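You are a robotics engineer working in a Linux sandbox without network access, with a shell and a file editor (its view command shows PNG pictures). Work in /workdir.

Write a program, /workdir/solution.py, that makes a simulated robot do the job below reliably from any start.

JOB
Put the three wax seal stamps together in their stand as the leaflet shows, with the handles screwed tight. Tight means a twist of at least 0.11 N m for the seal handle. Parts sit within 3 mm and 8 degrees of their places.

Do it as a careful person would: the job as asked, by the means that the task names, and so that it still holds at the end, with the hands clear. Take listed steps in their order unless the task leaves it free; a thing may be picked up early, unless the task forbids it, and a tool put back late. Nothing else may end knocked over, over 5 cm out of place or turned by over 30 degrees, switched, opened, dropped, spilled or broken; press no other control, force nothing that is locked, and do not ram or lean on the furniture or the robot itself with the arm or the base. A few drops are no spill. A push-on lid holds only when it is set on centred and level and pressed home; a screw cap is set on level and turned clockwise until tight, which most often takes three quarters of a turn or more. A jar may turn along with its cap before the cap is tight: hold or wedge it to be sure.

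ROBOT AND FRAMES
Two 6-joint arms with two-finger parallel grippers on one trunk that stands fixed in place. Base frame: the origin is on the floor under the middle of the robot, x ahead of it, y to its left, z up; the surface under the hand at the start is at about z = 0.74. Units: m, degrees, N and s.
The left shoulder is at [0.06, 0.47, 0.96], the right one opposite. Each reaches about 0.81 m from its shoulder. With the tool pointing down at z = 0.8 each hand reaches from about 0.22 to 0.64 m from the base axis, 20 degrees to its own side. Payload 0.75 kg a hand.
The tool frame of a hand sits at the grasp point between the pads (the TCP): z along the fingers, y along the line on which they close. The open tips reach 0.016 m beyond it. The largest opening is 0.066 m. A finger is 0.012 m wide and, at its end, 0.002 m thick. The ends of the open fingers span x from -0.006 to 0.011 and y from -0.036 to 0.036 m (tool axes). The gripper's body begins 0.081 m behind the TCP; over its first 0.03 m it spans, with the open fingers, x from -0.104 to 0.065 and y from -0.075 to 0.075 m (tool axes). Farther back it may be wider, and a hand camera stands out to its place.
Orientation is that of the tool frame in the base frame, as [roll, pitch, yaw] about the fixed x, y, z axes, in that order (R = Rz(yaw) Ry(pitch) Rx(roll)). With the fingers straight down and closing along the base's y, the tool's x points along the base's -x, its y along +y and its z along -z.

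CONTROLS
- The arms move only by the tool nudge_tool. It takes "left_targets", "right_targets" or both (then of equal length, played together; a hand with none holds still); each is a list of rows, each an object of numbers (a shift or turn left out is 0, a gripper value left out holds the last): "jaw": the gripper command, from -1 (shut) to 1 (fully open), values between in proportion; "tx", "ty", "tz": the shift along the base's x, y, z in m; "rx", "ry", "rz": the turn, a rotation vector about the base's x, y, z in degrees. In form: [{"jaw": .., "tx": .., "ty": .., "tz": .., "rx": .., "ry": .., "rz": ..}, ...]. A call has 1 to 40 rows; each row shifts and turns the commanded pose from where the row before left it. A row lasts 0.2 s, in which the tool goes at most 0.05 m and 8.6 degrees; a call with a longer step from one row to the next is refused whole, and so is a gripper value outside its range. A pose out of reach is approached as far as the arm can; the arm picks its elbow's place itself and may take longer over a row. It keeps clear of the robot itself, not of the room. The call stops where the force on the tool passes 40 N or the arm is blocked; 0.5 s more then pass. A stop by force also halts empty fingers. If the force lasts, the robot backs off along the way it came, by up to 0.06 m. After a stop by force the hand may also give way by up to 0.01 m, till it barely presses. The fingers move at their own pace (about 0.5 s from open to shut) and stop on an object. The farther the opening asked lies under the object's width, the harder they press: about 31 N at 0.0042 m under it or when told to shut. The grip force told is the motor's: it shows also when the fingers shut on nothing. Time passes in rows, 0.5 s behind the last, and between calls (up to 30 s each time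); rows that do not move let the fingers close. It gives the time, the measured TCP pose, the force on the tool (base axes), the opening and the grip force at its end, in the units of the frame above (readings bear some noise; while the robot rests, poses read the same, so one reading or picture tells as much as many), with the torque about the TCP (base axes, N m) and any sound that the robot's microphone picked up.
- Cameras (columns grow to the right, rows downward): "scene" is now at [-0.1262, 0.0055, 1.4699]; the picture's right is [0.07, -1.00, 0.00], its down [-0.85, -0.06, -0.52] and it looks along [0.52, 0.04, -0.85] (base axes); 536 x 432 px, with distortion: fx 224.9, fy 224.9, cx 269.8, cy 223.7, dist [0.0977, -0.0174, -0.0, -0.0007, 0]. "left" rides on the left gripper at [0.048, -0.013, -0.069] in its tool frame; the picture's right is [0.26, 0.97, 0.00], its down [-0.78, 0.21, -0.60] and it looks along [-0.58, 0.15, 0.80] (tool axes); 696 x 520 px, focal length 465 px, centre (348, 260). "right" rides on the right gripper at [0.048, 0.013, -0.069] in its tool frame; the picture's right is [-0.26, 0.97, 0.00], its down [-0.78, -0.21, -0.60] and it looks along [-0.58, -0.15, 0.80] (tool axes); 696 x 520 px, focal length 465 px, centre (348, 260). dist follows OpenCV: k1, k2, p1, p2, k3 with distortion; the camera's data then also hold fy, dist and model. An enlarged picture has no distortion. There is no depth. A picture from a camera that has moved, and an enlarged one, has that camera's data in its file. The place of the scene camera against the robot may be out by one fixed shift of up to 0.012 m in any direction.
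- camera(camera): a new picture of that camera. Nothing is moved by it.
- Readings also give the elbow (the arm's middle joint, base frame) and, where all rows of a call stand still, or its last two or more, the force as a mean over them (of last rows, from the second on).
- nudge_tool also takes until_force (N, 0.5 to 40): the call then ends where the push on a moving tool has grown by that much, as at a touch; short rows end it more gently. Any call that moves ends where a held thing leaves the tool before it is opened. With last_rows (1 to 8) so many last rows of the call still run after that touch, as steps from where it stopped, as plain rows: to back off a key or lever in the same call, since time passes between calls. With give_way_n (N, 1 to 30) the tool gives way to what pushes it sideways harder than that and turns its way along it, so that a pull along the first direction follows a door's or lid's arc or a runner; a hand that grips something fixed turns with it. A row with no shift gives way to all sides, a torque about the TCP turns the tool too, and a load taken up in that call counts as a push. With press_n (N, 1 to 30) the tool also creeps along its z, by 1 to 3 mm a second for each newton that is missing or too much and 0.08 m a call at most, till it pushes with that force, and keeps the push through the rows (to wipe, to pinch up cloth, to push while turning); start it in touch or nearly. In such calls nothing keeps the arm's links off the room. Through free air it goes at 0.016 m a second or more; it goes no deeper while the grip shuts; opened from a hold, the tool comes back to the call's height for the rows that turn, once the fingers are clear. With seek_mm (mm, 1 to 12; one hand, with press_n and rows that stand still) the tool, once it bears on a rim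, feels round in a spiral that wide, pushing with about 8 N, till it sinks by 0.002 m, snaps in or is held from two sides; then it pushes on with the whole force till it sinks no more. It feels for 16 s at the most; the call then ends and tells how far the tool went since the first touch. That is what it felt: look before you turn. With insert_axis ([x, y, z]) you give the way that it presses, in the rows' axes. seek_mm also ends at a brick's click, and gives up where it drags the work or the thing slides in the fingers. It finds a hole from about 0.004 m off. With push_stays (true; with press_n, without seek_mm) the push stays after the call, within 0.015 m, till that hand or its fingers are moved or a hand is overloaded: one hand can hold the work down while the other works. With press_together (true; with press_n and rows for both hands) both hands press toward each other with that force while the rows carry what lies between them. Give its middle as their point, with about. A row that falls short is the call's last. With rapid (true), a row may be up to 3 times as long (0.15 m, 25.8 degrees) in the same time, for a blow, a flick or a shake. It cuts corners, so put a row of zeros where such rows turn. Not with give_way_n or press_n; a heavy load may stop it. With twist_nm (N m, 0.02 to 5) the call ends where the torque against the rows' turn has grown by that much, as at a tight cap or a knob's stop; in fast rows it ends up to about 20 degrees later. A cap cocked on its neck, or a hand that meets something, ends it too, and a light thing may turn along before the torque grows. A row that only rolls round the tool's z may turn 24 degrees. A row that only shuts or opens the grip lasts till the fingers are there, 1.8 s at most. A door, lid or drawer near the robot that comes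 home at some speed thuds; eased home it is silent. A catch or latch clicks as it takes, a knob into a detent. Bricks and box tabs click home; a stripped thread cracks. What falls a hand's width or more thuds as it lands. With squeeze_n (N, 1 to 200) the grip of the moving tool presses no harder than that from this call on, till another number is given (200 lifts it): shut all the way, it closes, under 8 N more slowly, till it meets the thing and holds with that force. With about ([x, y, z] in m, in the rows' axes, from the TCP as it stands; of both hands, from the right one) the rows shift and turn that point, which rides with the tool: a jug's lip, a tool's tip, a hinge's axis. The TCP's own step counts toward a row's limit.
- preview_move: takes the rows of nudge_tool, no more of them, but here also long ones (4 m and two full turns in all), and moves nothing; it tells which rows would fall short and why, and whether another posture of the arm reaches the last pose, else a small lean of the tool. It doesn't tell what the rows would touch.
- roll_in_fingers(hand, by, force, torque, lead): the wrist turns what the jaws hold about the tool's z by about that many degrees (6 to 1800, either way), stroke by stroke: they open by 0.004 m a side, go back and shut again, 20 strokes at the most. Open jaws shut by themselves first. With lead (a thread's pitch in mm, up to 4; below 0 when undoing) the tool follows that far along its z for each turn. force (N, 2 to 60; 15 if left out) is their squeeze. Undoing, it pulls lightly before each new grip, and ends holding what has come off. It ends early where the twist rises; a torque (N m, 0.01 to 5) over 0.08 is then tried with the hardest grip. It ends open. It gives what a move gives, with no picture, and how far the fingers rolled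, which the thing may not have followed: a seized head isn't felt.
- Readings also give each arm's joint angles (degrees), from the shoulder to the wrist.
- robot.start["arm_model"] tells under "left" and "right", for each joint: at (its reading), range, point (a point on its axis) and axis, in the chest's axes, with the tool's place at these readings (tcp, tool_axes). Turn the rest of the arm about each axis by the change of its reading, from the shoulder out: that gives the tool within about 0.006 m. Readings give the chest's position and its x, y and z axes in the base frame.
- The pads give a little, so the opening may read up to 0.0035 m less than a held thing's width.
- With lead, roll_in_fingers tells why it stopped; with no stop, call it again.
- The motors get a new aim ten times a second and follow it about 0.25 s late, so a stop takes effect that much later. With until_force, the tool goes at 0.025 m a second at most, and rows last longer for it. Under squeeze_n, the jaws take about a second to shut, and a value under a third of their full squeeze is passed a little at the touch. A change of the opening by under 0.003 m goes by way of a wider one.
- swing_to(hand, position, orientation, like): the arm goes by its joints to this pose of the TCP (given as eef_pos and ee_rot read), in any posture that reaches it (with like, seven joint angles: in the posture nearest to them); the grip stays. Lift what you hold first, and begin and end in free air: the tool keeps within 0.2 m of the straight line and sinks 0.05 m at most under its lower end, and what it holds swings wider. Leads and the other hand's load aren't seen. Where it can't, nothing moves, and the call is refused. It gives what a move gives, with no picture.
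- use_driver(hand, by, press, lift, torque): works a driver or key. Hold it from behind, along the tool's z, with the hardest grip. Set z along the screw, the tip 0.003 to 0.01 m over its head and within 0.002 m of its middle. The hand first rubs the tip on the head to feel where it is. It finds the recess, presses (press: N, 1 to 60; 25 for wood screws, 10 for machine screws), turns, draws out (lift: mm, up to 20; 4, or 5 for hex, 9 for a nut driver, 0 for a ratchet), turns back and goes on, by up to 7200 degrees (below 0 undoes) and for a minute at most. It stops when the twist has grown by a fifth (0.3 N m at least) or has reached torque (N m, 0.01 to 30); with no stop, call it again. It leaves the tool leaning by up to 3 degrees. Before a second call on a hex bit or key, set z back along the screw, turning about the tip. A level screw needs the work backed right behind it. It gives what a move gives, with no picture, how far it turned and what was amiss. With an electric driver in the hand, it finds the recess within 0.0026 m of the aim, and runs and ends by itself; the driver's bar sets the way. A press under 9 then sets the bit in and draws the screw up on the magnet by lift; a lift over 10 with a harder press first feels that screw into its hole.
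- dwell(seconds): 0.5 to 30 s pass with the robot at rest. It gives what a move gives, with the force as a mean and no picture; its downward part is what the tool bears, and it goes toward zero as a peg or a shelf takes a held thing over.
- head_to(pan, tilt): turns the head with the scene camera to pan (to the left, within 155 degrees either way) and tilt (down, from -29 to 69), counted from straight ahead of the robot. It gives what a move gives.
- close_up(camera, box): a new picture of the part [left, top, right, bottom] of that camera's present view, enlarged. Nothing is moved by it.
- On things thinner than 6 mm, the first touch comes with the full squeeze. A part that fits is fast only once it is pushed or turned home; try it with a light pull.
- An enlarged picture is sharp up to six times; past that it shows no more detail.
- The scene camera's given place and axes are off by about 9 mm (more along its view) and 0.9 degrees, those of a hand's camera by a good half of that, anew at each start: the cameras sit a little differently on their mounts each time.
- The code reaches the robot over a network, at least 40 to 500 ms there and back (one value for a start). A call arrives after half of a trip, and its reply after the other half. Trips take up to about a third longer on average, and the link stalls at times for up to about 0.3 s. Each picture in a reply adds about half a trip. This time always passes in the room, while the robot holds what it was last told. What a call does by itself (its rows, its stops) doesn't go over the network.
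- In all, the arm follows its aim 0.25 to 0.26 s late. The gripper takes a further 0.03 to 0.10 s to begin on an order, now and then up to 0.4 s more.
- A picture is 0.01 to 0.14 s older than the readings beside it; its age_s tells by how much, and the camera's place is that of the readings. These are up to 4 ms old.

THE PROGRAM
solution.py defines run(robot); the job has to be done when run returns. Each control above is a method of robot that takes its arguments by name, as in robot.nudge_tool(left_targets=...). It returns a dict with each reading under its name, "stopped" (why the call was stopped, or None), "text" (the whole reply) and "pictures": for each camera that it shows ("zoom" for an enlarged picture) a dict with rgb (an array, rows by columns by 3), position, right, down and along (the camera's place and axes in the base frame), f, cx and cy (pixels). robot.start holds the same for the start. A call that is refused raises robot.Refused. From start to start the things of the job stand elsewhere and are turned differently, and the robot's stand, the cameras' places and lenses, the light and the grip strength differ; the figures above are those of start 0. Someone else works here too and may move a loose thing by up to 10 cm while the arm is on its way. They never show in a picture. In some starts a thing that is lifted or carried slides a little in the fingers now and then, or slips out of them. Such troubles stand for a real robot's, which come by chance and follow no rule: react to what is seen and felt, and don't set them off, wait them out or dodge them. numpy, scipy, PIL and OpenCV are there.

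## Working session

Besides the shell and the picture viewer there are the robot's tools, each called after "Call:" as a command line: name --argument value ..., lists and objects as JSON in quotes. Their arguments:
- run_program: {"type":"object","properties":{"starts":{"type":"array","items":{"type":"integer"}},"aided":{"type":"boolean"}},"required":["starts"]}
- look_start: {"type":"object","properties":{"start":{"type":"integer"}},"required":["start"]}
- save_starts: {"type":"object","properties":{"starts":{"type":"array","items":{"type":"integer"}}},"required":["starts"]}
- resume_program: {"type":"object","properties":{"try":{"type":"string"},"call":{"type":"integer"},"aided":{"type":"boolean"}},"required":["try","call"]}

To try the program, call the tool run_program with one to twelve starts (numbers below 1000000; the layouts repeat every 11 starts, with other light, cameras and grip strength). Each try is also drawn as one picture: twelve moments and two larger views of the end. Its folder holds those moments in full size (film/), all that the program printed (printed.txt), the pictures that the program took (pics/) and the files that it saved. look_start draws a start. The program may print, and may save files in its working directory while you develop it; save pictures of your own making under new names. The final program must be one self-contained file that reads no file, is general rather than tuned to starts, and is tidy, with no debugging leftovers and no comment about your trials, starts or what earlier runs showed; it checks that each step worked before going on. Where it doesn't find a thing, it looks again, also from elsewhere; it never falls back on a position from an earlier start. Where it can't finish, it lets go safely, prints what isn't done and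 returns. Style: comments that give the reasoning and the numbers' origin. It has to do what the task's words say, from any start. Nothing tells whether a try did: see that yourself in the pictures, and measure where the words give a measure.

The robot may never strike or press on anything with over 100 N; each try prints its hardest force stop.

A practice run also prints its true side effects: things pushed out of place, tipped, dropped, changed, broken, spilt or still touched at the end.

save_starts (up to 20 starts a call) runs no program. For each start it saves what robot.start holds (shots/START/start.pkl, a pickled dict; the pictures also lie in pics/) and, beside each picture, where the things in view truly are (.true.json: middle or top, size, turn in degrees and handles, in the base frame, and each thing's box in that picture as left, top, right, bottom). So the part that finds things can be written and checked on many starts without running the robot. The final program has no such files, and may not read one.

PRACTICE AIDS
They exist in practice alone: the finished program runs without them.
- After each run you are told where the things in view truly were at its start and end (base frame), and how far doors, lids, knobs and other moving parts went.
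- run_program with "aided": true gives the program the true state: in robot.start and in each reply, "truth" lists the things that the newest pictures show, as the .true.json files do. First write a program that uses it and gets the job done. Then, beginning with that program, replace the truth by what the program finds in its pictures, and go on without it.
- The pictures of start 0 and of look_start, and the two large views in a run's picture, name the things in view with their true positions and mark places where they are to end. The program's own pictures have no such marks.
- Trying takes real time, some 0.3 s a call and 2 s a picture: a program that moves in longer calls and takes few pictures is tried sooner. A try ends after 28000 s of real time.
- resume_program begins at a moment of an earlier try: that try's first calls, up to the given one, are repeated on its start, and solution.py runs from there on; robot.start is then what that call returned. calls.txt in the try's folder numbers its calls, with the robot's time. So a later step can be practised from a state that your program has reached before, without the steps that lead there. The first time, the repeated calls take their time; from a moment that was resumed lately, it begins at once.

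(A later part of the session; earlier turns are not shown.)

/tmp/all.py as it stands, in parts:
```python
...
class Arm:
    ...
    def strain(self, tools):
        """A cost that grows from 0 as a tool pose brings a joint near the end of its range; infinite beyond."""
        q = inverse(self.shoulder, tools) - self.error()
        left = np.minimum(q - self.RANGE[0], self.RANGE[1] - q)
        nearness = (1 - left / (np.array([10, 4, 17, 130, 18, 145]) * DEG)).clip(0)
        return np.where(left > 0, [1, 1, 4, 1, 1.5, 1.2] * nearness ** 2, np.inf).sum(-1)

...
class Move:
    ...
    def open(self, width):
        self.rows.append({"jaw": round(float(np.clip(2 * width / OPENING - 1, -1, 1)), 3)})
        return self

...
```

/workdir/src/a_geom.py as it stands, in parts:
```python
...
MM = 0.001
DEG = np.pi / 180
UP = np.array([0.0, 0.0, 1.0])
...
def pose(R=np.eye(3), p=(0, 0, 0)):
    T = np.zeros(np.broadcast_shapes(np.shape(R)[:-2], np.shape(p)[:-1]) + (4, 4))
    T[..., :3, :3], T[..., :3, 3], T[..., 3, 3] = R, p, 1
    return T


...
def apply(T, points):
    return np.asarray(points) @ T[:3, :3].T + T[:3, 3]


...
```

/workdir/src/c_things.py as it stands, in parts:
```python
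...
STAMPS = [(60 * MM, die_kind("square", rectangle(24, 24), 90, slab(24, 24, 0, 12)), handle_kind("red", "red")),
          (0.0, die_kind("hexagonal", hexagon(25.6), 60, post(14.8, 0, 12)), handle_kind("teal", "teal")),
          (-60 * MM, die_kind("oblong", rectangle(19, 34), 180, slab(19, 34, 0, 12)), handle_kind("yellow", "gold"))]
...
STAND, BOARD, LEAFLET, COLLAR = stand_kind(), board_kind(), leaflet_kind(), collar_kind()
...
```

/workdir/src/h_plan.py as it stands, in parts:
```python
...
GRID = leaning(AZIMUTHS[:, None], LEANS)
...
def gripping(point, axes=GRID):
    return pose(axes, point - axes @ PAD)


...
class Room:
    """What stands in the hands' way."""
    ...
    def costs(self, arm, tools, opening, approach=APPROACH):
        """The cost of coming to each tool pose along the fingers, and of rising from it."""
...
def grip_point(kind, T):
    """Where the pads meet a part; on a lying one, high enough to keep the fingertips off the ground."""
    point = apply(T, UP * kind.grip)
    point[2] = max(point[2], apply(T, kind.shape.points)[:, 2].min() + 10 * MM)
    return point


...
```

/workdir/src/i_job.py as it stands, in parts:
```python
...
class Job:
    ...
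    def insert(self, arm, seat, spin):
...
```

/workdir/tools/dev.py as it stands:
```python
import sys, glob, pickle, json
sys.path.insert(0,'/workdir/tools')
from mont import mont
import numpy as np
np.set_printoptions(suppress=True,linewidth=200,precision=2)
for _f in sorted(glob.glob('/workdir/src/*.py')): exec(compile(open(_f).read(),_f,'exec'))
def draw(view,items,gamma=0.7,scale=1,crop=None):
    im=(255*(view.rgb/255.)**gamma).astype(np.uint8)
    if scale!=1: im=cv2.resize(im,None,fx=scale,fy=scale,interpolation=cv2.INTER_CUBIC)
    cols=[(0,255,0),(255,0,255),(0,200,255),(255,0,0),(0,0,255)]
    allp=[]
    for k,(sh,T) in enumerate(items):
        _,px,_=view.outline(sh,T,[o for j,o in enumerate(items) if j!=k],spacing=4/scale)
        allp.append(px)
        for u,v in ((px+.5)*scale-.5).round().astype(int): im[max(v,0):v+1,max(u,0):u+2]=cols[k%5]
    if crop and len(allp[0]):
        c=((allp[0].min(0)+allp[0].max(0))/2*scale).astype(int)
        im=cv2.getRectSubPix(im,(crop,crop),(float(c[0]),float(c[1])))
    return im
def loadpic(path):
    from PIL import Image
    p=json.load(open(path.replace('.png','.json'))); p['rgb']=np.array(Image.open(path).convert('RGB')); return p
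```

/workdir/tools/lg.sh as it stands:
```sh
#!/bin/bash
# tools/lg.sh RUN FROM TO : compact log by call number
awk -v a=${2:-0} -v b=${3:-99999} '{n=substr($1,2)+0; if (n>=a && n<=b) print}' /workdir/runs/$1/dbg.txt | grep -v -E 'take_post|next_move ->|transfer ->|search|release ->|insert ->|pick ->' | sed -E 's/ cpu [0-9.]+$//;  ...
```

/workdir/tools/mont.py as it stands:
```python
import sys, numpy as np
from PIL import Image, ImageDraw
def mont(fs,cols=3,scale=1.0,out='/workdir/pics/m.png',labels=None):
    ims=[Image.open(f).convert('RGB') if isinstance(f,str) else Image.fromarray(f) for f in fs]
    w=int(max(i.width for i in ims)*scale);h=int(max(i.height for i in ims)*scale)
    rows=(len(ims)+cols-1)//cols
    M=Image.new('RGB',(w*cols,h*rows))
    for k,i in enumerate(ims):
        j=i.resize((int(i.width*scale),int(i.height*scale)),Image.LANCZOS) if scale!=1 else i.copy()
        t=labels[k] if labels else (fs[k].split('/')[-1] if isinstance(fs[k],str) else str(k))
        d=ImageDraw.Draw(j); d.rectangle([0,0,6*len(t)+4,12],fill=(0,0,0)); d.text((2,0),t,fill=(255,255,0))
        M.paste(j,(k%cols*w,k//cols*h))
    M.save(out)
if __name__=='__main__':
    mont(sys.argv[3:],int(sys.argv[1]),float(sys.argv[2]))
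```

View /workdir/pics/m.png

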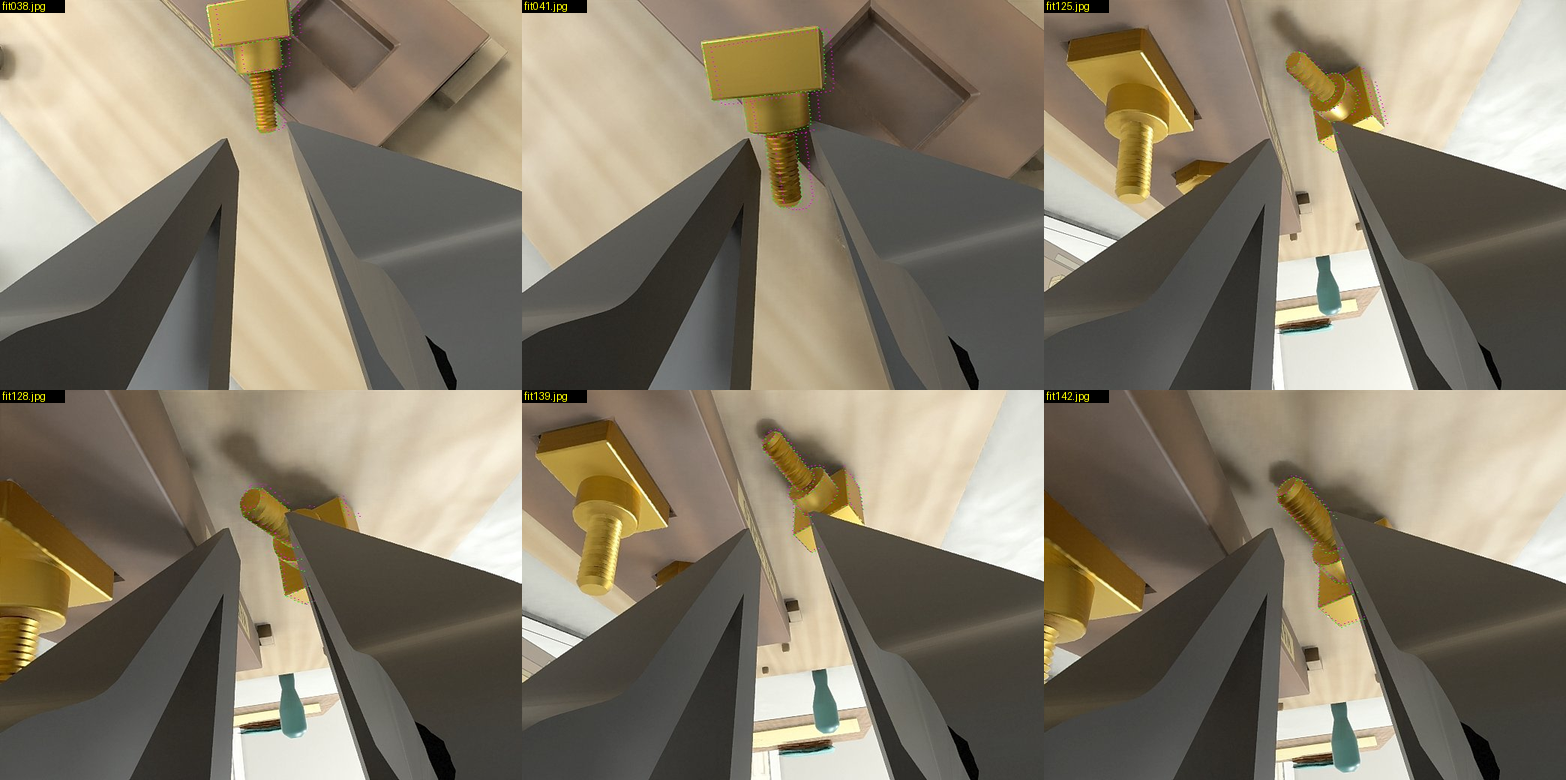

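```bash
cd /workdir && for r in 48 54; do echo == $r; grep -E 'INJECT|RAISED|transfer plan|set_down |lay_down' runs/028_start$r/dbg.txt | grep -v -E '  (transfer|pick) RAISED|->' | cut -c1-170 | head -42; done
```

```text
== 48
[32 66s] transfer plan square die [0.484, 0.34, 0.741] t0 direct True hold 16 0.0
[62 120s] transfer plan oblong die [0.593, 0.186, 0.749] t0 direct True hold 16 0.0
[91 174s] transfer plan hexagonal die [0.627, -0.159, 0.745] t30 direct False hold 16 0.0
[102 204s] set_down right .
[107 213s] transfer plan hexagonal die [0.352, -0.06, 0.74] t0 direct True hold 16 0.0
[137 276s] transfer plan collar [0.442, 0.261, 0.749] t0 direct True hold 16 0.0
[163 330s] transfer plan collar [0.387, 0.067, 0.74] t0 direct True hold 16 0.0
[194 396s] transfer plan collar [0.512, -0.131, 0.75] t0 direct True hold 16 0.0
[222 451s] transfer plan teal handle [0.358, 0.203, 0.741] t0 direct True hold 16 0.0
[309 705s] transfer plan red handle [0.542, -0.245, 0.754] t90 direct False hold 16 0.0
[320 739s] INJECT drop of red handle at [ 0.37 -0.09  0.78] 18 26
[338 762s]   next_move RAISED the red handle is out of reach
[350 779s]   next_move RAISED the red handle is out of reach
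[362 798s]   next_move RAISED the red handle is out of reach
[374 816s] transfer plan yellow handle [0.308, -0.148, 0.741] t0 direct True hold 16 0.0
[383 842s] INJECT drop of yellow handle at [ 0.47 -0.07  0.84] 8 12
[401 867s] transfer plan yellow handle [0.465, -0.068, 0.75] t0 direct True hold 16 0.0
== 54
[32 57s] transfer plan square die [0.385, -0.195, 0.741] t0 direct True hold 16 0.0
[62 105s] transfer plan oblong die [0.415, 0.239, 0.74] t0 direct True hold 16 0.0
[70 125s] INJECT drop of oblong die at [0.42 0.24 0.76] 0 8
[85 135s] transfer plan oblong die [0.417, 0.241, 0.739] t0 direct True hold 16 0.0
[94 157s] set_down left .
[99 164s] transfer plan oblong die [0.309, 0.08, 0.739] t0 direct True hold 16 0.0
[109 188s] INJECT drop of oblong die at [ 0.51 -0.09  0.8 ] 9 12
[124 198s] transfer plan oblong die [0.5, -0.087, 0.757] t95 direct False hold 7 2.5
[133 229s] set_down right .
[138 236s] transfer plan oblong die [0.311, 0.157, 0.739] t0 direct True hold 16 0.0
[168 287s] transfer plan hexagonal die [0.608, -0.079, 0.747] t0 direct True hold 16 0.0
[176 303s] INJECT drop of hexagonal die at [ 0.58 -0.08  0.8 ] 3 6
[191 313s]   next_move RAISED the hexagonal die is out of reach
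[200 313s] transfer plan hexagonal die [0.619, -0.073, 0.755] t26 direct False hold 16 0.0
[203 332s]   reach_for RAISED the hexagonal die isn't where it was
[214 338s] transfer plan hexagonal die [0.619, -0.074, 0.754] t26 direct False hold 16 0.0
[217 350s]   reach_for RAISED the hexagonal die isn't where it was
[228 356s] transfer plan hexagonal die [0.619, -0.078, 0.755] t32 direct False hold 7 2.5
[231 369s]   reach_for RAISED the hexagonal die isn't where it was
[242 376s] transfer plan hexagonal die [0.62, -0.073, 0.755] t27 direct False hold 16 0.0
[245 389s]   reach_for RAISED the hexagonal die isn't where it was
[256 397s] transfer plan hexagonal die [0.622, -0.074, 0.754] t29 direct False hold 16 0.0
[259 412s]   reach_for RAISED the hexagonal die isn't where it was
[270 421s] transfer plan hexagonal die [0.619, -0.073, 0.755] t26 direct False hold 16 0.0
[274 441s]   reach_for RAISED the hexagonal die isn't where it was
[286 455s] transfer plan hexagonal die [0.619, -0.078, 0.755] t31 direct False hold 7 5.0
[289 468s]   reach_for RAISED the hexagonal die isn't where it was
```

```bash
cd /workdir && tools/lg.sh 028_start54 168 232 | grep -E 'hex|reach|stand' | cut -c1-190; ls runs/028_start54/fit1[0-3]*.jpg
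```

```text
[168 287s] transfer plan hex die [0.608, -0.079, 0.747] t0 direct True hold 16 0.0
[171 294s] #83 r hex die s0.61 n 195 sur 1.5 d [1.6 1.2 0.4 -0.2 -0.3 -2.5] err [3.5 6.4 -1.9] yaw 15/104.0
[171 294s] #84 r stand s0.76 n 91 sur 0.1 d [-0.1 0.1 0 0 0 -0.1] 
[173 297s] #85 r hex die s0.61 n 339 sur 8.8 d [-0.4 -0.3 1.3 -1 1.6 -0.4] err [3.4 6.4 -1.1] yaw 15/104.0
[173 297s] reach_for -> True r [606.9 -79.7 789.9] az37 l30 bend38 w23.5 F[-19 -15 3.] M[0.24 -0.17 -0.03] 
[176 303s] INJECT drop of hex die at [0.58 -0.08 0.8] 3 6
[178 305s] recover seat hex die
[182 313s] inspect seat hex die
[191 313s] #86 s stand s0.69 n 478 sur 2.1 d [-0.3 -0.5 -0.1 0 0.1 -0.1] 
[191 313s] #93 s hex die s0.36 n 107 sur 0.1 d [0 -0.1 0.4 -1.2 -1.4 0.3] err [-18.7 6.4 18.1] tilt 31/124 yaw -180/95.0
[191 313s] next_move RAISED the hex die is out of reach
[191 313s] recover seat hex die
[191 313s] inspect seat hex die
[200 313s] #94 s stand s0.68 n 479 sur 1.2 d [-0.2 -0.3 0 0 0.1 -0.1] 
[200 313s] #101 s hex die s0.35 n 109 sur 0.6 d [-0.7 0.1 1 0.6 -0.3 -1.] err [-18.5 3.8 19.] tilt 26/124 yaw -177/95.0
[200 313s] transfer plan hex die [0.619, -0.073, 0.755] t26 direct False hold 16 0.0
[203 332s] see None #102 r hex die s0.23 n 257 sur 1.5 d [-1.8 -1.2 3.4 0 -0.5 0.3] 
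[203 332s] reach_for RAISED the hex die isn't where it was
[203 332s] pick RAISED the hex die isn't where it was
[203 332s] transfer RAISED the hex die isn't where it was
[203 332s] recover seat hex die
[205 338s] inspect seat hex die
[214 338s] #103 s stand s0.68 n 481 sur 1.0 d [-0.2 -0.3 -0.1 0 0 -0.] 
[214 338s] #110 s hex die s0.34 n 108 sur 0.1 d [-0.5 0.1 0.4 0.4 0.4 -1.1] err [-17.8 3.6 18.3] tilt 26/124 yaw -174/95.0
[214 338s] transfer plan hex die [0.619, -0.074, 0.754] t26 direct False hold 16 0.0
[217 350s] see None #111 r hex die s0.19 n 213 sur 0.8 d [-1.5 -0.7 0.4 -1.1 0.8 0.8] 
[217 350s] reach_for RAISED the hex die isn't where it was
[217 350s] pick RAISED the hex die isn't where it was
[217 350s] transfer RAISED the hex die isn't where it was
[217 350s] recover seat hex die
[219 356s] inspect seat hex die
[228 356s] #112 s stand s0.69 n 474 sur 1.1 d [0 -0.4 -0.2 0.1 0 0.] 
[228 356s] #119 s hex die s0.34 n 106 sur 0.0 d [0 -0.2 0.2 -0.7 -1 -0.5] err [-18.3 6.5 18.] tilt 32/124 yaw 179/95.0
[228 356s] transfer plan hex die [0.619, -0.078, 0.755] t32 direct False hold 7 2.5
[231 369s] see None #120 r hex die s0.18 n 221 sur 3.9 d [0.2 0.6 4.1 1 -0.8 2.1] 
[231 369s] reach_for RAISED the hex die isn't where it was
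[231 369s] pick RAISED the hex die isn't where it was
[231 369s] transfer RAISED the hex die isn't where it was
[231 369s] recover seat hex die
runs/028_start54/fit101.jpg
runs/028_start54/fit102.jpg
runs/028_start54/fit110.jpg
runs/028_start54/fit111.jpg
runs/028_start54/fit119.jpg
runs/028_start54/fit120.jpg
runs/028_start54/fit128.jpg
runs/028_start54/fit129.jpg
runs/028_start54/fit137.jpg
runs/028_start54/fit138.jpg
```

```bash
cd /workdir && R=runs/028_start54; python3 - <<'E'
import cv2
im=cv2.imread('/workdir/runs/028_start54/fit110.jpg'); print(im.shape)
import numpy as np
m=(im[...,1]>200)&(im[...,0]<80)&(im[...,2]<80)
v,u=np.nonzero(m); cv,cu=int(np.median(v)),int(np.median(u)); print(cu,cv)
c=im[max(cv-90,0):cv+90,cu-120:cu+120]; cv2.imwrite('/workdir/pics/c.png',cv2.resize(c,None,fx=2.9,fy=2.9,interpolation=cv2.INTER_CUBIC))
E
python3 tools/mont.py 3 0.75 pics/c.png $R/fit102.jpg $R/fit120.jpg
```

```text
(861, 2072, 3)
numpy/_core/fromnumeric.py:3860: RuntimeWarning: Mean of empty slice.
  return _methods._mean(a, axis=axis, dtype=dtype,
numpy/_core/_methods.py:144: RuntimeWarning: invalid value encountered in scalar divide
  ret = ret.dtype.type(ret / rcount)
Traceback (most recent call last):
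  File "<stdin>", line 5, in <module>
ValueError: cannot convert float NaN to integer
Traceback (most recent call last):
  File "/workdir/tools/mont.py", line 15, in <module>
    mont(sys.argv[3:],int(sys.argv[1]),float(sys.argv[2]))
    ~~~~^^^^^^^^^^^^^^^^^^^^^^^^^^^^^^^^^^^^^^^^^^^^^^^^^^
  File "/workdir/tools/mont.py", line 4, in mont
    ims=[Image.open(f).convert('RGB') if isinstance(f,str) else Image.fromarray(f) for f in fs]
         ~~~~~~~~~~^^^
FileNotFoundError: [Errno 2] No such file or directory: 'pics/c.png'
```

View /workdir/pics/m.png

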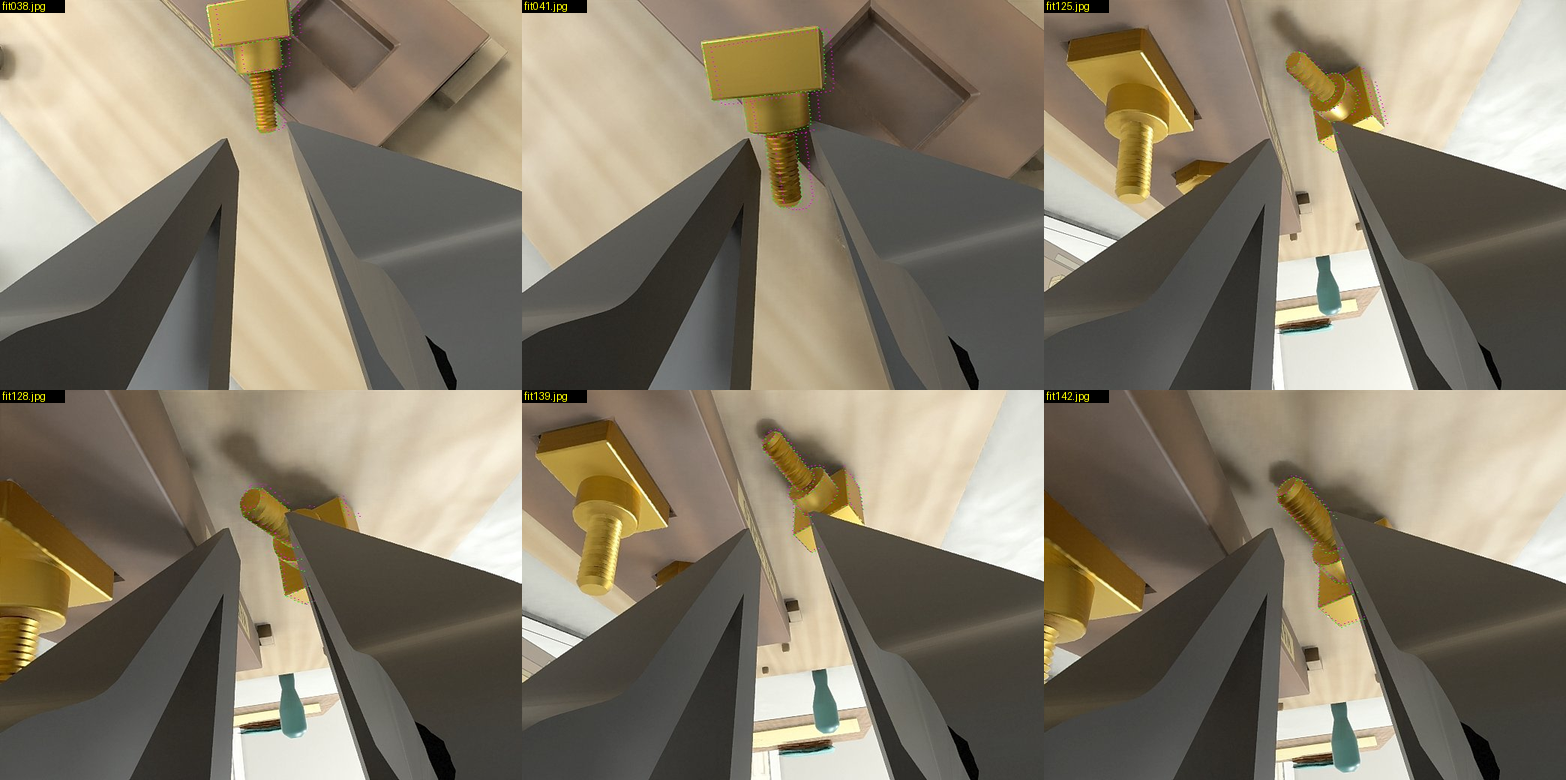

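```bash
cd /workdir && R=runs/028_start54; python3 - <<'E'
import cv2
im=cv2.imread('/workdir/runs/028_start54/fit110.jpg')
c=im[100:480,950:1450]; cv2.imwrite('/workdir/pics/c.png',cv2.resize(c,(696,520),interpolation=cv2.INTER_CUBIC))
E
python3 tools/mont.py 3 0.75 pics/c.png $R/fit102.jpg $R/fit120.jpg
```

```text
(no output)
```

View /workdir/pics/m.png

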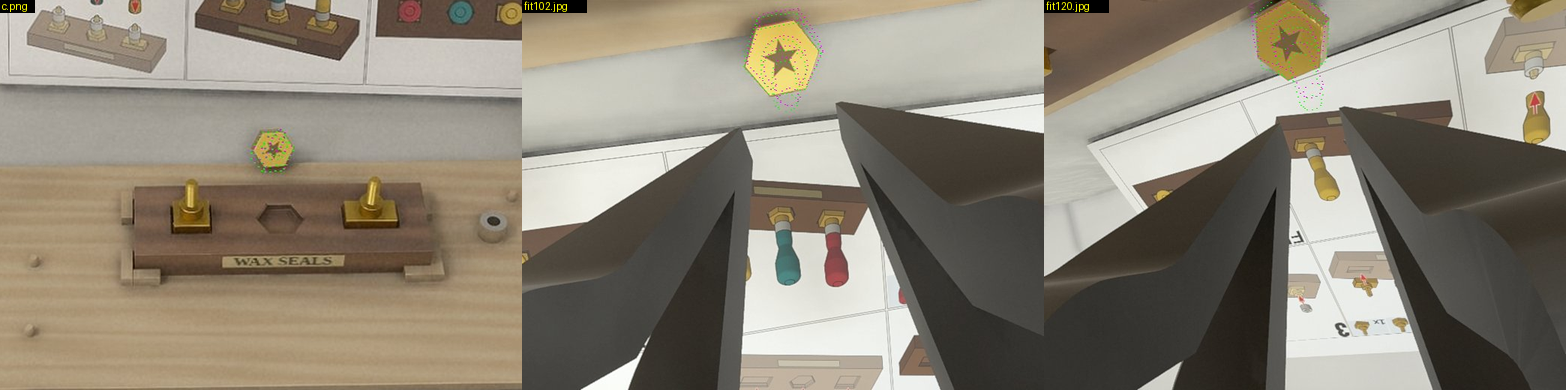

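```bash
cd /workdir && cat src/e_arm.py; cat tools/mock.py | head -120
```

```text
# ---------------------------------------------------------------- the arms
# Link lengths and joint ranges are those of robot.start["arm_model"]. The joints are counted here as
# azimuth, shoulder, elbow, and the wrist's roll, pitch and roll.

UPPER_ARM, FOREARM, WRIST_TO_TCP = np.hypot(0.3, 0.06), 0.3, 0.1997
CRANK = np.arctan2(0.06, 0.3)
DOWN = np.diag([-1.0, 1.0, -1.0])
OPENING = 66 * MM


def forward(shoulder, q):
    q = np.moveaxis(q, -1, 0)
    azimuth, forearm = rz(q[0]), ry(q[1] + q[2])
    wrist = azimuth @ (UPPER_ARM * ry(q[1] + CRANK) + FOREARM * forearm)
    R = azimuth @ forearm @ rz(q[3]) @ ry(q[4]) @ rz(q[5])
    return pose(R, shoulder + wrist[..., 2] + WRIST_TO_TCP * R[..., 2])


def inverse(shoulder, T):
    """Joint angles for a tool pose; for one out of reach, those of the stretched arm."""
    x, y, z = np.moveaxis(backed(T, WRIST_TO_TCP)[..., :3, 3] - shoulder, -1, 0)
    d = np.sqrt(x ** 2 + y ** 2 + z ** 2).clip(0.05, UPPER_ARM + FOREARM - 1e-6)
    azimuth, polar = np.arctan2(y, x), np.arctan2(np.hypot(x, y), z)
    upper = polar - np.arccos((UPPER_ARM ** 2 + d ** 2 - FOREARM ** 2) / (2 * UPPER_ARM * d))
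    fore = polar + np.arccos((FOREARM ** 2 + d ** 2 - UPPER_ARM ** 2) / (2 * FOREARM * d))
    M = np.moveaxis(ry(-fore) @ rz(-azimuth) @ T[..., :3, :3], (-2, -1), (0, 1))
    return np.stack([azimuth, upper - CRANK, fore - upper + CRANK, np.arctan2(M[1, 2], M[0, 2]),
                     np.arccos(M[2, 2].clip(-1, 1)), np.arctan2(M[2, 1], -M[2, 0])], -1)


def leaning(azimuth, lean):
    """Tool axes with the fingers closing level and pointing down and, by `lean`, towards that azimuth."""
    return rz(azimuth) @ ry(-lean) @ DOWN


def line(A, B, step, turn):
    """Poses from A (left out) to B, at most `step` and `turn` apart."""
    d = change(B, A)
    n = int(max(norm(d[:3]) / step, norm(d[3:]) / turn)) + 1
    return [nudged(A, d * k / n) for k in range(1, n + 1)]


class Halted(Exception):
    """A move was refused or cut short: by force, by the arm's reach, or as the held thing left the fingers."""


class Link:
    """The robot's controls, and its newest readings."""

    def __init__(self, robot):
        self.robot, self.reading = robot, robot.start

    def call(self, name, **arguments):
        try:
            reply = getattr(self.robot, name)(**arguments)
        except self.robot.Refused as refusal:
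            raise Halted(f"{name} was refused: {refusal}") from None
        if "left_eef_pos" in reply:
            self.reading = reply
        return reply


class Arm:
    """Moves the true tool, which lies off the read one, against the joints' friction."""

    # A joint is a spring (N m per radian, from the force readings) with dry friction: it moves only
    # once its aim leads it by the angles of `leads`, and rests wherever the lead lies between them.
    STIFFNESS = np.array([1.6, 2.2, 2.8, 0.7, 0.8, 0.4]) / DEG
    OFFSET = np.diag(np.array([1.0, 1.5, 1.5, 2.5, 2.5, 3.5]) * DEG) ** 2       # between motor and link
    WANDER = np.diag(np.array([0.04, 0.05, 0.08, 0.15, 0.15, 0.15]) * DEG) ** 2  # its part that goes with posture
    # Within the joints' own ranges, but the elbow stays bent by 23 degrees: straighter than that, its
    # friction reads as the 40 N that stop a move. The wrist stays bent too, or its rolls would race,
    # and the upper arm doesn't lean far back, where it would meet the wall.
    RANGE = np.array([[-170, -24, CRANK / DEG + 23, -150, 12, -165], [170, 69.5, 165, 150, 120, 165]]) * DEG

    def __init__(self, link, belief, name):
        self.link, self.belief, self.name = link, belief, name
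        self.sign = 1 if name == "left" else -1
        self.shoulder = (np.round(link.reading["chest position"], 3)
                         + link.robot.start["arm_model"][name]["point"][1])
        self.aim, self.synced, self.parked, self.load = None, False, False, None
        self.extra_lead = np.zeros((2, 6))
        self.last_seen = self.q
        belief.put((name, "offset"), np.zeros(6), self.OFFSET)
        belief.put((name, "wander"), np.zeros(6), self.WANDER)

    def reading(self, what):
        return self.link.reading[f"{self.name}_{what}"]

    @property
    def q(self):
        R = Rotation.from_euler("xyz", self.reading("ee_rot"), degrees=True).as_matrix()
        return inverse(self.shoulder, pose(R, self.reading("eef_pos")))

    @property
    def width(self):
        return self.reading("gripper_width")

    def error(self, values=None):
        values = values or self.belief.value
        return values[self.name, "offset"] + values[self.name, "wander"]

    def pose(self, values=None):
        """Where the tool truly is, as far as is known."""
        return forward(self.shoulder, self.q + self.error(values))

    def jacobian(self, q):
        T = forward(self.shoulder, q)
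        return np.array([change(forward(self.shoulder, q + d), T) for d in 1e-5 * np.eye(6)]).T / 1e-5

    def leads(self, q):
        """How far the aim has to lead each joint that is to move backwards, and forwards."""
        out = UPPER_ARM * np.sin(q[1] + CRANK) + FOREARM * np.sin(q[1] + q[2]) - 0.5   # loads the shoulder
        return self.extra_lead + DEG * np.array([[-0.18, -2.8 - 5.4 * out, -0.87, -0.2, -0.3, -0.22],
                                                 [0.18, -0.33 - 1.5 * out, 0.08, 0.2, 0.18, 0.22]])

    def swing(self, T):
        """Goes to a read pose through free air. Rows are steps from the aim, and only this sets it outright."""
        angles = Rotation.from_matrix(T[:3, :3]).as_euler("xyz", degrees=True).round(1)
        place = T[:3, 3].round(4)
        self.check(self.link.call("swing_to", hand=self.name, position=place.tolist(), orientation=angles.tolist()))
        self.aim = pose(Rotation.from_euler("xyz", angles, degrees=True).as_matrix(), place)
        self.synced = True

    def check(self, reply):
        """A move that falls short leaves the aim about where the tool is, so that it has to be set anew."""
        fault = reply["stopped"] or next((key for key in reply if "out of reach" in key), None)
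        if fault:
            self.aim, self.synced = forward(self.shoulder, self.q), False
            raise Halted(fault)

    def go(self, *legs):
        """Follows true joint angles through free air, and learns from how far the joints fell short."""
        move = Move(self)
        for leg in legs:
            move.through(leg).wait(1)
        move.wait(1).run()
        short = move.q - self.q
        for joint in np.flatnonzero((np.abs(move.last_run) > 1 * DEG) & (np.abs(short) < 0.8 * DEG)):
            self.extra_lead[int(move.last_run[joint] > 0), joint] += 0.15 * short[joint]

    def straight(self, A, B, step):
        return inverse(self.shoulder, np.array(line(A, B, step, 6 * DEG)))

    def between(self, a, b):
        """A way by the joints, which keeps the wrist bent if it is bent at both ends."""
        d = change(forward(self.shoulder, b), forward(self.shoulder, a))
        n = int(max(norm(d[:3]) / 0.035, norm(d[3:]) / (7 * DEG), np.abs(b - a).max() / (9 * DEG))) + 1
        return np.linspace(a, b, n + 1)[1:]

    def raised(self, T, by):
        """T lifted, and drawn in where that would stretch an arm that is nearly straight."""
        wrist = backed(T, WRIST_TO_TCP)[..., :3, 3] - self.shoulder
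        before, after = (np.linalg.norm(v, axis=-1, keepdims=True) for v in (wrist, wrist + UP * by))
        return shifted(T, (wrist + UP * by) * np.minimum(1, before.clip(0.56) / after) - wrist)

    def strain(self, tools):
        """A cost that grows from 0 as a tool pose brings a joint near the end of its range; infinite beyond."""
        q = inverse(self.shoulder, tools) - self.error()
        left = np.minimum(q - self.RANGE[0], self.RANGE[1] - q)
        nearness = (1 - left / (np.array([10, 4, 17, 130, 18, 145]) * DEG)).clip(0)
        return np.where(left > 0, [1, 1, 4, 1, 1.5, 1.2] * nearness ** 2, np.inf).sum(-1)

    def trim(self, point, goal):
        """Brings a point of the tool over a goal. The azimuth and the wrist's pitch do it, since they
        have the least friction; the tool tilts by a third of a degree for each millimetre."""
        aim = self.q + self.leads(self.q).mean(0)   # no joint is about to move
        step = np.zeros(6)
        for turn in range(7):
            tool = self.pose()
            miss = (goal - apply(tool, point))[:2]
            if turn and norm(miss) < (0.25 + 0.05 * turn) * MM:
                break
            J = self.jacobian(self.q)
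            J = (J[:3] + np.cross(J[3:].T, tool[:3, :3] @ point).T)[:2]
            step[[0, 4]] = np.linalg.solve(J[:, [0, 4]], miss).clip(-2 * DEG, 2 * DEG)
            aim += 0.8 * step if turn else step
            # The arm follows small changes of its aim in steps of over a millimetre. A jog of the
            # shoulder's aim, too small to move that joint, makes it take up the rest.
            Move(self).aim_at(aim - [0, 0.7 * DEG, 0, 0, 0, 0]).aim_at(aim).run()

    def sinking(self):
        """How the tool moves for each radian of the shoulder: mostly down, and a little inward."""
        return self.jacobian(self.q)[:3, 1]

    def sink(self, depth):
        """Lowers the tool by the shoulder alone, so that friction keeps the other joints as they are trimmed.
        It ends that far down, or bearing on something with the 3 N that two idle steps build up."""
        aim, goal, idle = inverse(self.shoulder, self.aim), self.pose()[2, 3] - depth, 0
        aim[1] = self.q[1] + self.leads(self.q)[1, 1]
        while idle < 2 and self.pose()[2, 3] > goal:
            height = self.pose()[2, 3]
            step = np.clip(height - goal + MM, 2.5 * MM, 4 * MM)
            aim[1] -= step / self.sinking()[2]
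            Move(self).aim_at(aim).run()
            idle = idle + 1 if height - self.pose()[2, 3] < step / 3 else 0

    def jiggle(self):
        """Goes on bearing down, which works a part down a lead-in, while the tool rolls to and fro by
        4 degrees and the azimuth and the wrist's pitch push it about with some 2 N."""
        aim, move = inverse(self.shoulder, self.aim) + [0, 0.4 * DEG, 0, 0, 0, 0], Move(self)
        for phase in np.arange(1, 19) * np.pi / 9:
            move.aim_at(aim + DEG * np.array([0.5, 0, 0, 0, 0.6, 4]) * np.sin(phase * np.array([2, 0, 0, 0, 1, 3])))
        move.wait(1).run()


class Move:
    """Collects one arm's rows, with the aim leading each joint by what its friction takes."""

    def __init__(self, arm):
        self.arm, self.rows = arm, []
        self.q, self.push, self.last_run = arm.q, np.zeros(6), np.zeros(6)
        back, ahead = arm.leads(self.q)
        # 0 where the joint is about to move backwards, 1 where forwards.
        self.taut = np.clip((inverse(arm.shoulder, arm.aim) - self.q - back) / (ahead - back), 0, 1)

    def aim_at(self, q):
        arm = self.arm
        for T in line(arm.aim, forward(arm.shoulder, q), 0.049, 8.55 * DEG):
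            d = change(T, arm.aim)
            d = np.r_[d[:3].round(4), (d[3:] / DEG).round(2)]   # as the robot rounds them
            arm.aim = nudged(arm.aim, np.r_[d[:3], d[3:] * DEG])
            self.rows.append(dict(zip(("tx", "ty", "tz", "rx", "ry", "rz"), d.tolist())))
        return self

    def _aim(self, taut):
        back, ahead = self.arm.leads(self.q)
        self.aim_at(self.q + back + taut * (ahead - back) + self.push)

    def _push(self, down):
        return -down * self.arm.jacobian(self.q)[2] / Arm.STIFFNESS if down else np.zeros(6)

    def through(self, route, down=0.0):
        """Goes through true joint angles, a row for each, pressing down with `down` newtons meanwhile."""
        for k, goal in enumerate(route):
            step = goal - self.arm.error() - self.q
            self.last_run = np.where(step * self.last_run < 0, step, self.last_run + step)
            taut = np.clip(self.taut + step / (0.1 * DEG), 0, 1)
            if k == 0 and abs(taut - self.taut)[1:3].max() > 0.3:
                # Shoulder and elbow first take up their slack, or the other joints would run ahead.
                self._aim(0.15 * self.taut + 0.85 * taut)
            self.q, self.taut = self.q + step, taut
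            self.push = self._push(down)
            self._aim(taut)
        return self

    def press(self, down, rows=1):
        """Changes the downward push where the tool stands."""
        first, last = self.push, self._push(down)
        for k in range(1, rows + 1):
            self.push = first + (last - first) * k / rows
            self._aim(self.taut)
        return self

    def open(self, width):
        self.rows.append({"jaw": round(float(np.clip(2 * width / OPENING - 1, -1, 1)), 3)})
        return self

    def shut(self):
        return self.open(0)

    def wait(self, rows):
        self.rows += [{}] * rows
        return self

    def run(self, **options):
        arm = self.arm
        for first in range(0, len(self.rows), 40):
            arm.check(arm.link.call("nudge_tool", **{f"{arm.name}_targets": self.rows[first:first + 40]}, **options))
import sys,time,traceback; sys.path.insert(0,'/workdir/tools')
import dev
from dev import *
VERB=int(__import__('os').environ.get('V',0))
class Mock:
    class Refused(Exception): pass
    def __init__(s,start,poses,seed=0,moves=0,slips=0):
        s.start=dict(start); s.T=dict(enumerate(poses)); s.rng=np.random.default_rng(seed); s.t=0; s.pics=0; s.log=[]; s.moves=moves; s.slips=slips; s.hits=set()
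def setq(arm,q):
    T=forward(arm.shoulder,q); r=arm.link.reading
    r[arm.name+'_eef_pos']=T[:3,3]; r[arm.name+'_ee_rot']=Rotation.from_matrix(T[:3,:3]).as_euler('xyz',degrees=True)
def things(w): return [w.stand,w.board,w.leaflet]+w.parts
def tp(m,i):
    T=m.T[i]
    return T[0].pose()@T[1] if isinstance(T,tuple) else T
def note(m,*a):
    m.log.append(' '.join(map(str,a)))
def desc(arm,axes=None):
    T=arm.pose(); q=arm.q/DEG; az=heading(np.cross(T[:3,1],UP)*-1 if 0 else -np.cross(UP,T[:3,1]))
    lean=np.arctan2(T[:3,2]@[np.cos(az),np.sin(az),0],-T[2,2])
    return '%s az%.0f l%.0f b%.0f'%(arm.name[0],az/DEG,lean/DEG,q[2]-CRANK/DEG)
_aim=Move._aim
def aim(self,taut):
    n=len(self.rows); _aim(self,taut)
    self.rows[-1]['q']=self.q.copy()
Move._aim=aim
def settle(m,w,kind,T):
    st=m.T[0]; c=apply(T,kind.middle)
    if lean_of(T)<(10 if 'handle' in kind.name else 40)*DEG: R=rot(np.cross(T[:3,2],UP))@T[:3,:3]
    elif lean_of(T)>75*DEG: R=T[:3,:3]
    else: R=rz(heading(T[:3,2]))@kind.rests[-1][0][:3,:3]
    l=apply(inv(st),T[:3,3])
    if abs(l[0])<.002 and min(abs(l[1]-y) for y in(-.06,0,.06))<.002:
        return pose(R,np.r_[T[:3,3][:2],st[2,3]+POCKET_FLOOR+(0 if kind.period else BOSS if kind is COLLAR else STUD-.003)])
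    b=apply(inv(m.T[1]),c); z=.749 if abs(b[0])<.1 and abs(b[1])<.265 else .74
    return shifted(kind.resting(R),np.r_[c[:2],z])
def run_(self,**o):
    arm=self.arm; m=arm.link.robot; w=m.w; th=things(w); m.t+=.7
    for r in self.rows:
        m.t+=.2
        held=[i for i,T in m.T.items() if isinstance(T,tuple) and T[0] is arm]
        if 'q' in r:
            q=r['q']; assert np.isfinite(q).all()
            if q[2]-CRANK<20*DEG or q[4]<8*DEG or q[4]>125*DEG or abs(q[3])>170*DEG or abs(q[5])>172*DEG: m.hits.add('LIMIT %s'%(q/DEG).round(-1))
            setq(arm,q)
            room=Room.__new__(Room); room.table=.74
            room.obstacles={'%s%d'%(th[i],i):(th[i].kind.solids,T) for i,T in m.T.items() if not isinstance(T,tuple)}
            room.add_hand([a for a in w.arms if a is not arm][0])
            b=hand_balls(arm,arm.width+(.004 if arm.width<.03 and arm.load is None else 0))
            for o_,sh in room.leeway(arm.pose()[None],b).items():
                if sh.min()<=0 and not(arm.width<.028 and not held and 'handle' in str(o_)): m.hits.add('HIT %s by %s in %s'%(getattr(o_,'name',o_),arm.name,[f.name for f in traceback.extract_stack()[-6:-2]]))
            if held and m.slips and arm.pose()[2,3]>.83 and m.rng.random()<.01 and 'handle' not in str(th[held[0]]):
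                i=held[0]; m.slips-=1; T=tp(m,i); T=pose(rz(m.rng.random()*6.3)@th[i].kind.rests[m.rng.choice([0,-1])][0][:3,:3],T[:3,3]+m.rng.normal(size=3)*.02)
                m.T[i]=settle(m,w,th[i].kind,T); note(m,'SLIP',th[i],m.T[i][:3,3].round(3),int(lean_of(m.T[i])/DEG)); arm.link.reading[arm.name+'_gripper_width']=0.; arm.synced=False
                raise Halted('left the tool')
        if 'jaw' in r:
            wd=(r['jaw']+1)/2*OPENING; m.t+=.6
            if wd==0:
                for i in range(3,12):
                    if not isinstance(m.T[i],tuple) and norm(apply(m.T[i],UP*th[i].kind.grip)-apply(arm.pose(),PAD))<.007:
                        wd=th[i].kind.width-.001
                        if not any(s.part is th[i] for s in m.job.seats):
                            note(m,'pick',th[i],m.T[i][:2,3].round(2),'t%d'%(lean_of(m.T[i])/DEG),desc(arm)); m.T[i]=(arm,inv(arm.pose())@m.T[i])
            else:
                for i in held:
                    T=tp(m,i); m.T[i]=settle(m,w,th[i].kind,T); m.log[-1]+=' -> %s t%d %s'%(m.T[i][:2,3].round(2),lean_of(T)/DEG,desc(arm))
            arm.link.reading[arm.name+'_gripper_width']=wd
Move.run=run_
def swing(self,T): setq(self,inverse(self.shoulder,T)); self.aim=T; self.synced=True
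Arm.swing=swing
Link.call=lambda s,n,**k:None
def shoot(self,arm=None,zoom=1): self.link.robot.pics+=1; return Shot(None,None,arm)
World.shoot=shoot; World.overlook=lambda s,p:shoot(s); World.find_mount=lambda s,a:True
def see(self,shot,thing,least=0,tries=0):
    m=self.link.robot; th=things(self); i=th.index(thing)
    if thing.kind.width and thing.loose and m.moves and shot.arm is not None and norm(shot.arm.pose()[:3,3]-m.T[i][:3,3])<.07 and m.rng.random()<.1:
        for _ in range(50):
            d=m.rng.uniform(.04,.1)*unit(np.r_[m.rng.normal(size=2),0]); T=shifted(m.T[i],d); p=T[:3,3]
            if all(norm((p-m.T[j][:3,3])[:2])>.04 for j in range(3,12) if j!=i and not isinstance(m.T[j],tuple)) and beyond(self.stand,p)>.03 and abs(beyond(self.board,p))>.018 and min(norm((p-a.shoulder)[:2]) for a in self.arms)<.7 and p[0]>.25 and p[0]<self.leaflet.pose()[0,3]-.04:
                m.T[i]=settle(m,self,thing.kind,T); m.moves-=1; note(m,'MOVED',thing,p.round(2)); break
    T=tp(m,i)
    if norm((T-thing.pose())[:3,3])>.015: return False
    base=thing.base.pose() if thing.base is not None else pose(p=UP*self.table)
    if thing.kind.width and not thing.kind.period and thing.base is not None:   # spin can't be seen
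        L=thing.pose(); T=pose(rot(np.cross(L[:3,2],T[:3,2]))@L[:3,:3],T[:3,3])
    self.belief.value[thing]=inv(base)@T; return True
World.see=see
class FS:
    def __init__(s,w,shot): s.w=w; s.shot=shot
    def take_stock(s): pass
    def large(s,t,xs): t.put(None,shifted(s.w.link.robot.T[things(s.w).index(t)],-UP*.74),np.eye(6)*1e-6)
    def parts(s):
        for t in s.w.parts:
            if not t.found:
                m=s.w.link.robot; i=things(s.w).index(t); T=m.T[i]
                if t.kind is COLLAR and lean_of(T)>.5 and T[:3,2]@(T[:3,3]-m.T[1][:3,3])<0: m.T[i]=T@pose(ry(np.pi),UP*COLLAR_LENGTH)
                s.large(t,0)
dev.Search=FS
def tight(seat,tw):
    if seat.turned>1700*DEG:
        m=seat.stand.belief.m; i=things(m.w).index(seat.part); m.T[i][2,3]=m.T[0][2,3]+POCKET_FLOOR+.034
        note(m,'   screw',seat.part,len(tw),'strokes',desc([a for a in m.w.arms if not a.parked][0])); return True
Job.is_tight=staticmethod(tight)
Arm.trim=lambda s,p,g:Move(s).through([inverse(s.shoulder,shifted(s.pose(),(g-apply(s.pose(),p))*[1,1,0]))]).run()
def sink(s,d):
    Move(s).through([inverse(s.shoulder,shifted(s.pose(),s.sinking()/-s.sinking()[2]*d))]).run()
Arm.sink=sink; Arm.jiggle=lambda s:None
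def lower(self,arm,h,_l=Job.lower):
    _l(self,arm,h); setq(arm,inverse(arm.shoulder,shifted(arm.pose(),UP*.002))); return 0
Job.lower=lower
_nm=Job.next_move
def nm(self,seat):
    p=_nm(self,seat); note(self.world.link.robot,'[%.1f]'%p.choose(aside=not p.direct)); return p
Job.next_move=nm
_post=Job.take_post
def post_(self,*a):
    r=_post(self,*a)
    if not r: note(self.world.link.robot,'NOPOST')
    return r
Job.take_post=post_
```

```bash
cd /workdir && sed -n 120,200p tools/mock.py; cat tools/dev.py; ls runs/028_start48/state*; ls runs/028_start36/state* runs/028_start54/state*| tr '\n' ' '; tools/lg.sh 028_start48 309 340 | grep -E 'red|reach' | cut -c1-170
```

```text
Job.take_post=post_
def play(s,seed=0,moves=0,slips=0,edit=None):
    start,poses=pickle.load(open(f'/workdir/tools/lay{s}.pkl','rb'))
    if edit: poses=edit(poses)
    m=Mock(start,poses,seed,moves,slips); job=Job(m); m.w=job.world; job.belief.m=m; m.job=job; t=time.time()
    dev.print=lambda *a:note(m,*a)
    try: job.begin(); job.assemble(); job.review(); job.clear_hands()
    except Exception: note(m,traceback.format_exc())
    undone=[x.kind.name for x in job.seats if not x.done]
    n=sum(l.startswith('pick') for l in m.log)
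    print('L%d seed %d'%(s%11,seed),'UNDONE %s'%undone if undone else 'ok','picks',n,'sim %.0f pics %d cpu %.0f'%(m.t,m.pics,time.time()-t),sorted(m.hits)[:4],flush=True)
    if VERB or undone: print('\n'.join('    '+l for l in m.log).replace(']\n    pick','] pick'))
if __name__=='__main__':
    for s in map(int,sys.argv[1:]): play(s)
import sys, glob, pickle, json
sys.path.insert(0,'/workdir/tools')
from mont import mont
import numpy as np
np.set_printoptions(suppress=True,linewidth=200,precision=2)
for _f in sorted(glob.glob('/workdir/src/*.py')): exec(compile(open(_f).read(),_f,'exec'))
def draw(view,items,gamma=0.7,scale=1,crop=None):
    im=(255*(view.rgb/255.)**gamma).astype(np.uint8)
    if scale!=1: im=cv2.resize(im,None,fx=scale,fy=scale,interpolation=cv2.INTER_CUBIC)
    cols=[(0,255,0),(255,0,255),(0,200,255),(255,0,0),(0,0,255)]
    allp=[]
    for k,(sh,T) in enumerate(items):
        _,px,_=view.outline(sh,T,[o for j,o in enumerate(items) if j!=k],spacing=4/scale)
        allp.append(px)
        for u,v in ((px+.5)*scale-.5).round().astype(int): im[max(v,0):v+1,max(u,0):u+2]=cols[k%5]
    if crop and len(allp[0]):
        c=((allp[0].min(0)+allp[0].max(0))/2*scale).astype(int)
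        im=cv2.getRectSubPix(im,(crop,crop),(float(c[0]),float(c[1])))
    return im
def loadpic(path):
    from PIL import Image
    p=json.load(open(path.replace('.png','.json'))); p['rgb']=np.array(Image.open(path).convert('RGB')); return p
runs/028_start48/state0032.pkl
runs/028_start48/state0062.pkl
runs/028_start48/state0091.pkl
runs/028_start48/state0107.pkl
runs/028_start48/state0137.pkl
runs/028_start48/state0163.pkl
runs/028_start48/state0194.pkl
runs/028_start48/state0222.pkl
runs/028_start48/state0257.pkl
runs/028_start48/state0309.pkl
runs/028_start48/state0338.pkl
runs/028_start48/state0350.pkl
runs/028_start48/state0362.pkl
runs/028_start48/state0374.pkl
runs/028_start48/state0401.pkl
runs/028_start48/state0432.pkl
runs/028_start36/state0036.pkl runs/028_start36/state0064.pkl runs/028_start36/state0067.pkl runs/028_start36/state0089.pkl runs/028_start36/state0102.pkl runs/028_start36/state0115.pkl runs/028_start36/state0143.pkl runs/028_start36/state0175.pkl runs/028_start36/state0193.pkl runs/028_start36/state0220.pkl runs/028_start36/state0246.pkl runs/028_start36/state0272.pkl runs/028_start36/state0275.pkl runs/028_start36/state0301.pkl runs/028_start36/state0330.pkl runs/028_start36/state0361.pkl runs/028_start36/state0376.pkl runs/028_start36/state0407.pkl runs/028_start36/state0466.pkl runs/028_start36/state0496.pkl runs/028_start54/state0032.pkl runs/028_start54/state0062.pkl runs/028_start54/state0085.pkl runs/028_start54/state0099.pkl runs/028_start54/state0124.pkl runs/028_start54/state0138.pkl runs/028_start54/state0168.pkl runs/028_start54/state0191.pkl runs/028_start54/state0200.pkl runs/028_start54/state0214.pkl runs/028_start54/state0228.pkl runs/028_start54/state0242.pkl runs/028_start54/state0256.pkl runs/028_start54/state0270.pkl runs/028_start54/state0286.pkl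 [309 705s] transfer plan red handle [0.542, -0.245, 0.754] t90 direct False hold 16 0.0
[313 719s] #171 r red handle s0.69 n 155 sur 1.2 d [1.5 0.8 1.4 -0.1 -1.4 -0.9] err [5.3 1 0.6] tilt 90/90 yaw -5/-2.0
[315 722s] #172 r red handle s0.68 n 252 sur 1.3 d [0.4 -0.3 1.2 -0.1 -0.2 0.1] err [5.4 0.8 1.1] tilt 90/90 yaw -10/-2.0
[317 726s] reach_for -> True r [540 -302.9 763.2] az-94 l-30 bend76 w43.0 F[-12 -2 1.] M[-0.11 -0.22 -0.07] 
[320 739s] INJECT drop of red handle at [0.37 -0.09 0.78] 18 26
[322 743s] recover seat red handle
[326 752s] inspect seat red handle
[338 762s] #178 s red handle s0.54 n 105 sur 0.3 d [-0.4 0.2 0.8 0.4 -0.2 0.1] err [2.5 1.1 3.5] tilt 85/85 yaw 109/-148.0
[338 762s] next_move RAISED the red handle is out of reach
[338 762s] recover seat red handle
[338 762s] inspect seat red handle
```

```bash
cd /workdir && cat > tools/st.py <<'E'
"""load a checkpoint offline"""
from dev import *
import dev
def KINDS(): return [STAND,BOARD,LEAFLET,COLLAR]+[k for s in STAMPS for k in s[1:]]
def load(run,n):
    class R:
        start=pickle.load(open('/workdir/runs/%s/start.pkl'%run,'rb'))
    class Up(pickle.Unpickler):
        def persistent_load(s,p):
            if p[0]=='g': return vars(dev)[p[1]]
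            if p[0]=='r': return R
            k=next(k for k in KINDS() if k.name==p[1]); return k if p[0]=='k' else k.shape
    return Up(open('/workdir/runs/%s/state%04d.pkl'%(run,n),'rb')).load()
E
cat > /tmp/t1.py <<'E'
import sys; sys.path.insert(0,'/workdir/tools')
from st import *
j=load('028_start48',338); w=j.world; p=w.handles[0]; T=p.pose(); print(T[:3,3],T[:3,2],grip_point(p.kind,T))
room=Room(w,p)
for up in (50,35,20,6):
  tools=gripping(apply(T,UP*up*MM))
  for arm in w.arms:
    s=arm.strain(tools); c=room.costs(arm,tools,.04); off=np.abs(GRID[...,1]@T[:3,2])<np.sin(25*DEG)
    print(up,arm.name,'strain ok',np.isfinite(s).sum(),'cost ok',np.isfinite(c).sum(),'square',(np.isfinite(c)&off).sum(),c.min(), np.where(off,c,np.inf).min())
E
python3 /tmp/t1.py; grep -h -i "robot's body\|REACH" runs/*/dbg.txt | grep -v reach_for | grep -v 'is out of reach' | cut -c1-260 | head -5
```

```text
[ 0.25 -0.13  0.75] [-0.47  0.88  0.08] [ 0.22 -0.09  0.76]
50 left strain ok 620 cost ok 1 square 0 4.645823380594788 inf
50 right strain ok 1034 cost ok 68 square 0 0.06956993783257523 inf
35 left strain ok 505 cost ok 15 square 0 1.4495399600651862 inf
35 right strain ok 1039 cost ok 137 square 7 0.08730666380573301 7.703404824692378
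20 left strain ok 407 cost ok 19 square 0 0.8602920626383692 inf
20 right strain ok 1030 cost ok 173 square 20 0.17359892964064294 4.210944371706716
6 left strain ok 343 cost ok 18 square 0 3.0382447910528687 inf
6 right strain ok 1030 cost ok 203 square 30 0.17011948790028836 6.114366966363249
    reach = int(min(reach, PAD // 2))
[21] back reach 0.531 lead [ 0.05 -0.03 -1.4   0.56 -0.03 -0.66] F [-20.    1.4   2.9] 20
[22] in reach 0.560 lead [-0.2  -0.4  -0.92  0.3   0.07 -0.38] F [-24.9   4.    3.4] 25
[23] up reach 0.561 lead [ 0.04 -3.3  -0.72 -0.18 -0.04  0.55] F [-2.6 -0.2 -8.1] 9
[24] down reach 0.559 lead [ 0.19 -0.44 -0.28 -0.62 -0.28  0.66] F [-7.3  0.   3.9] 8
```

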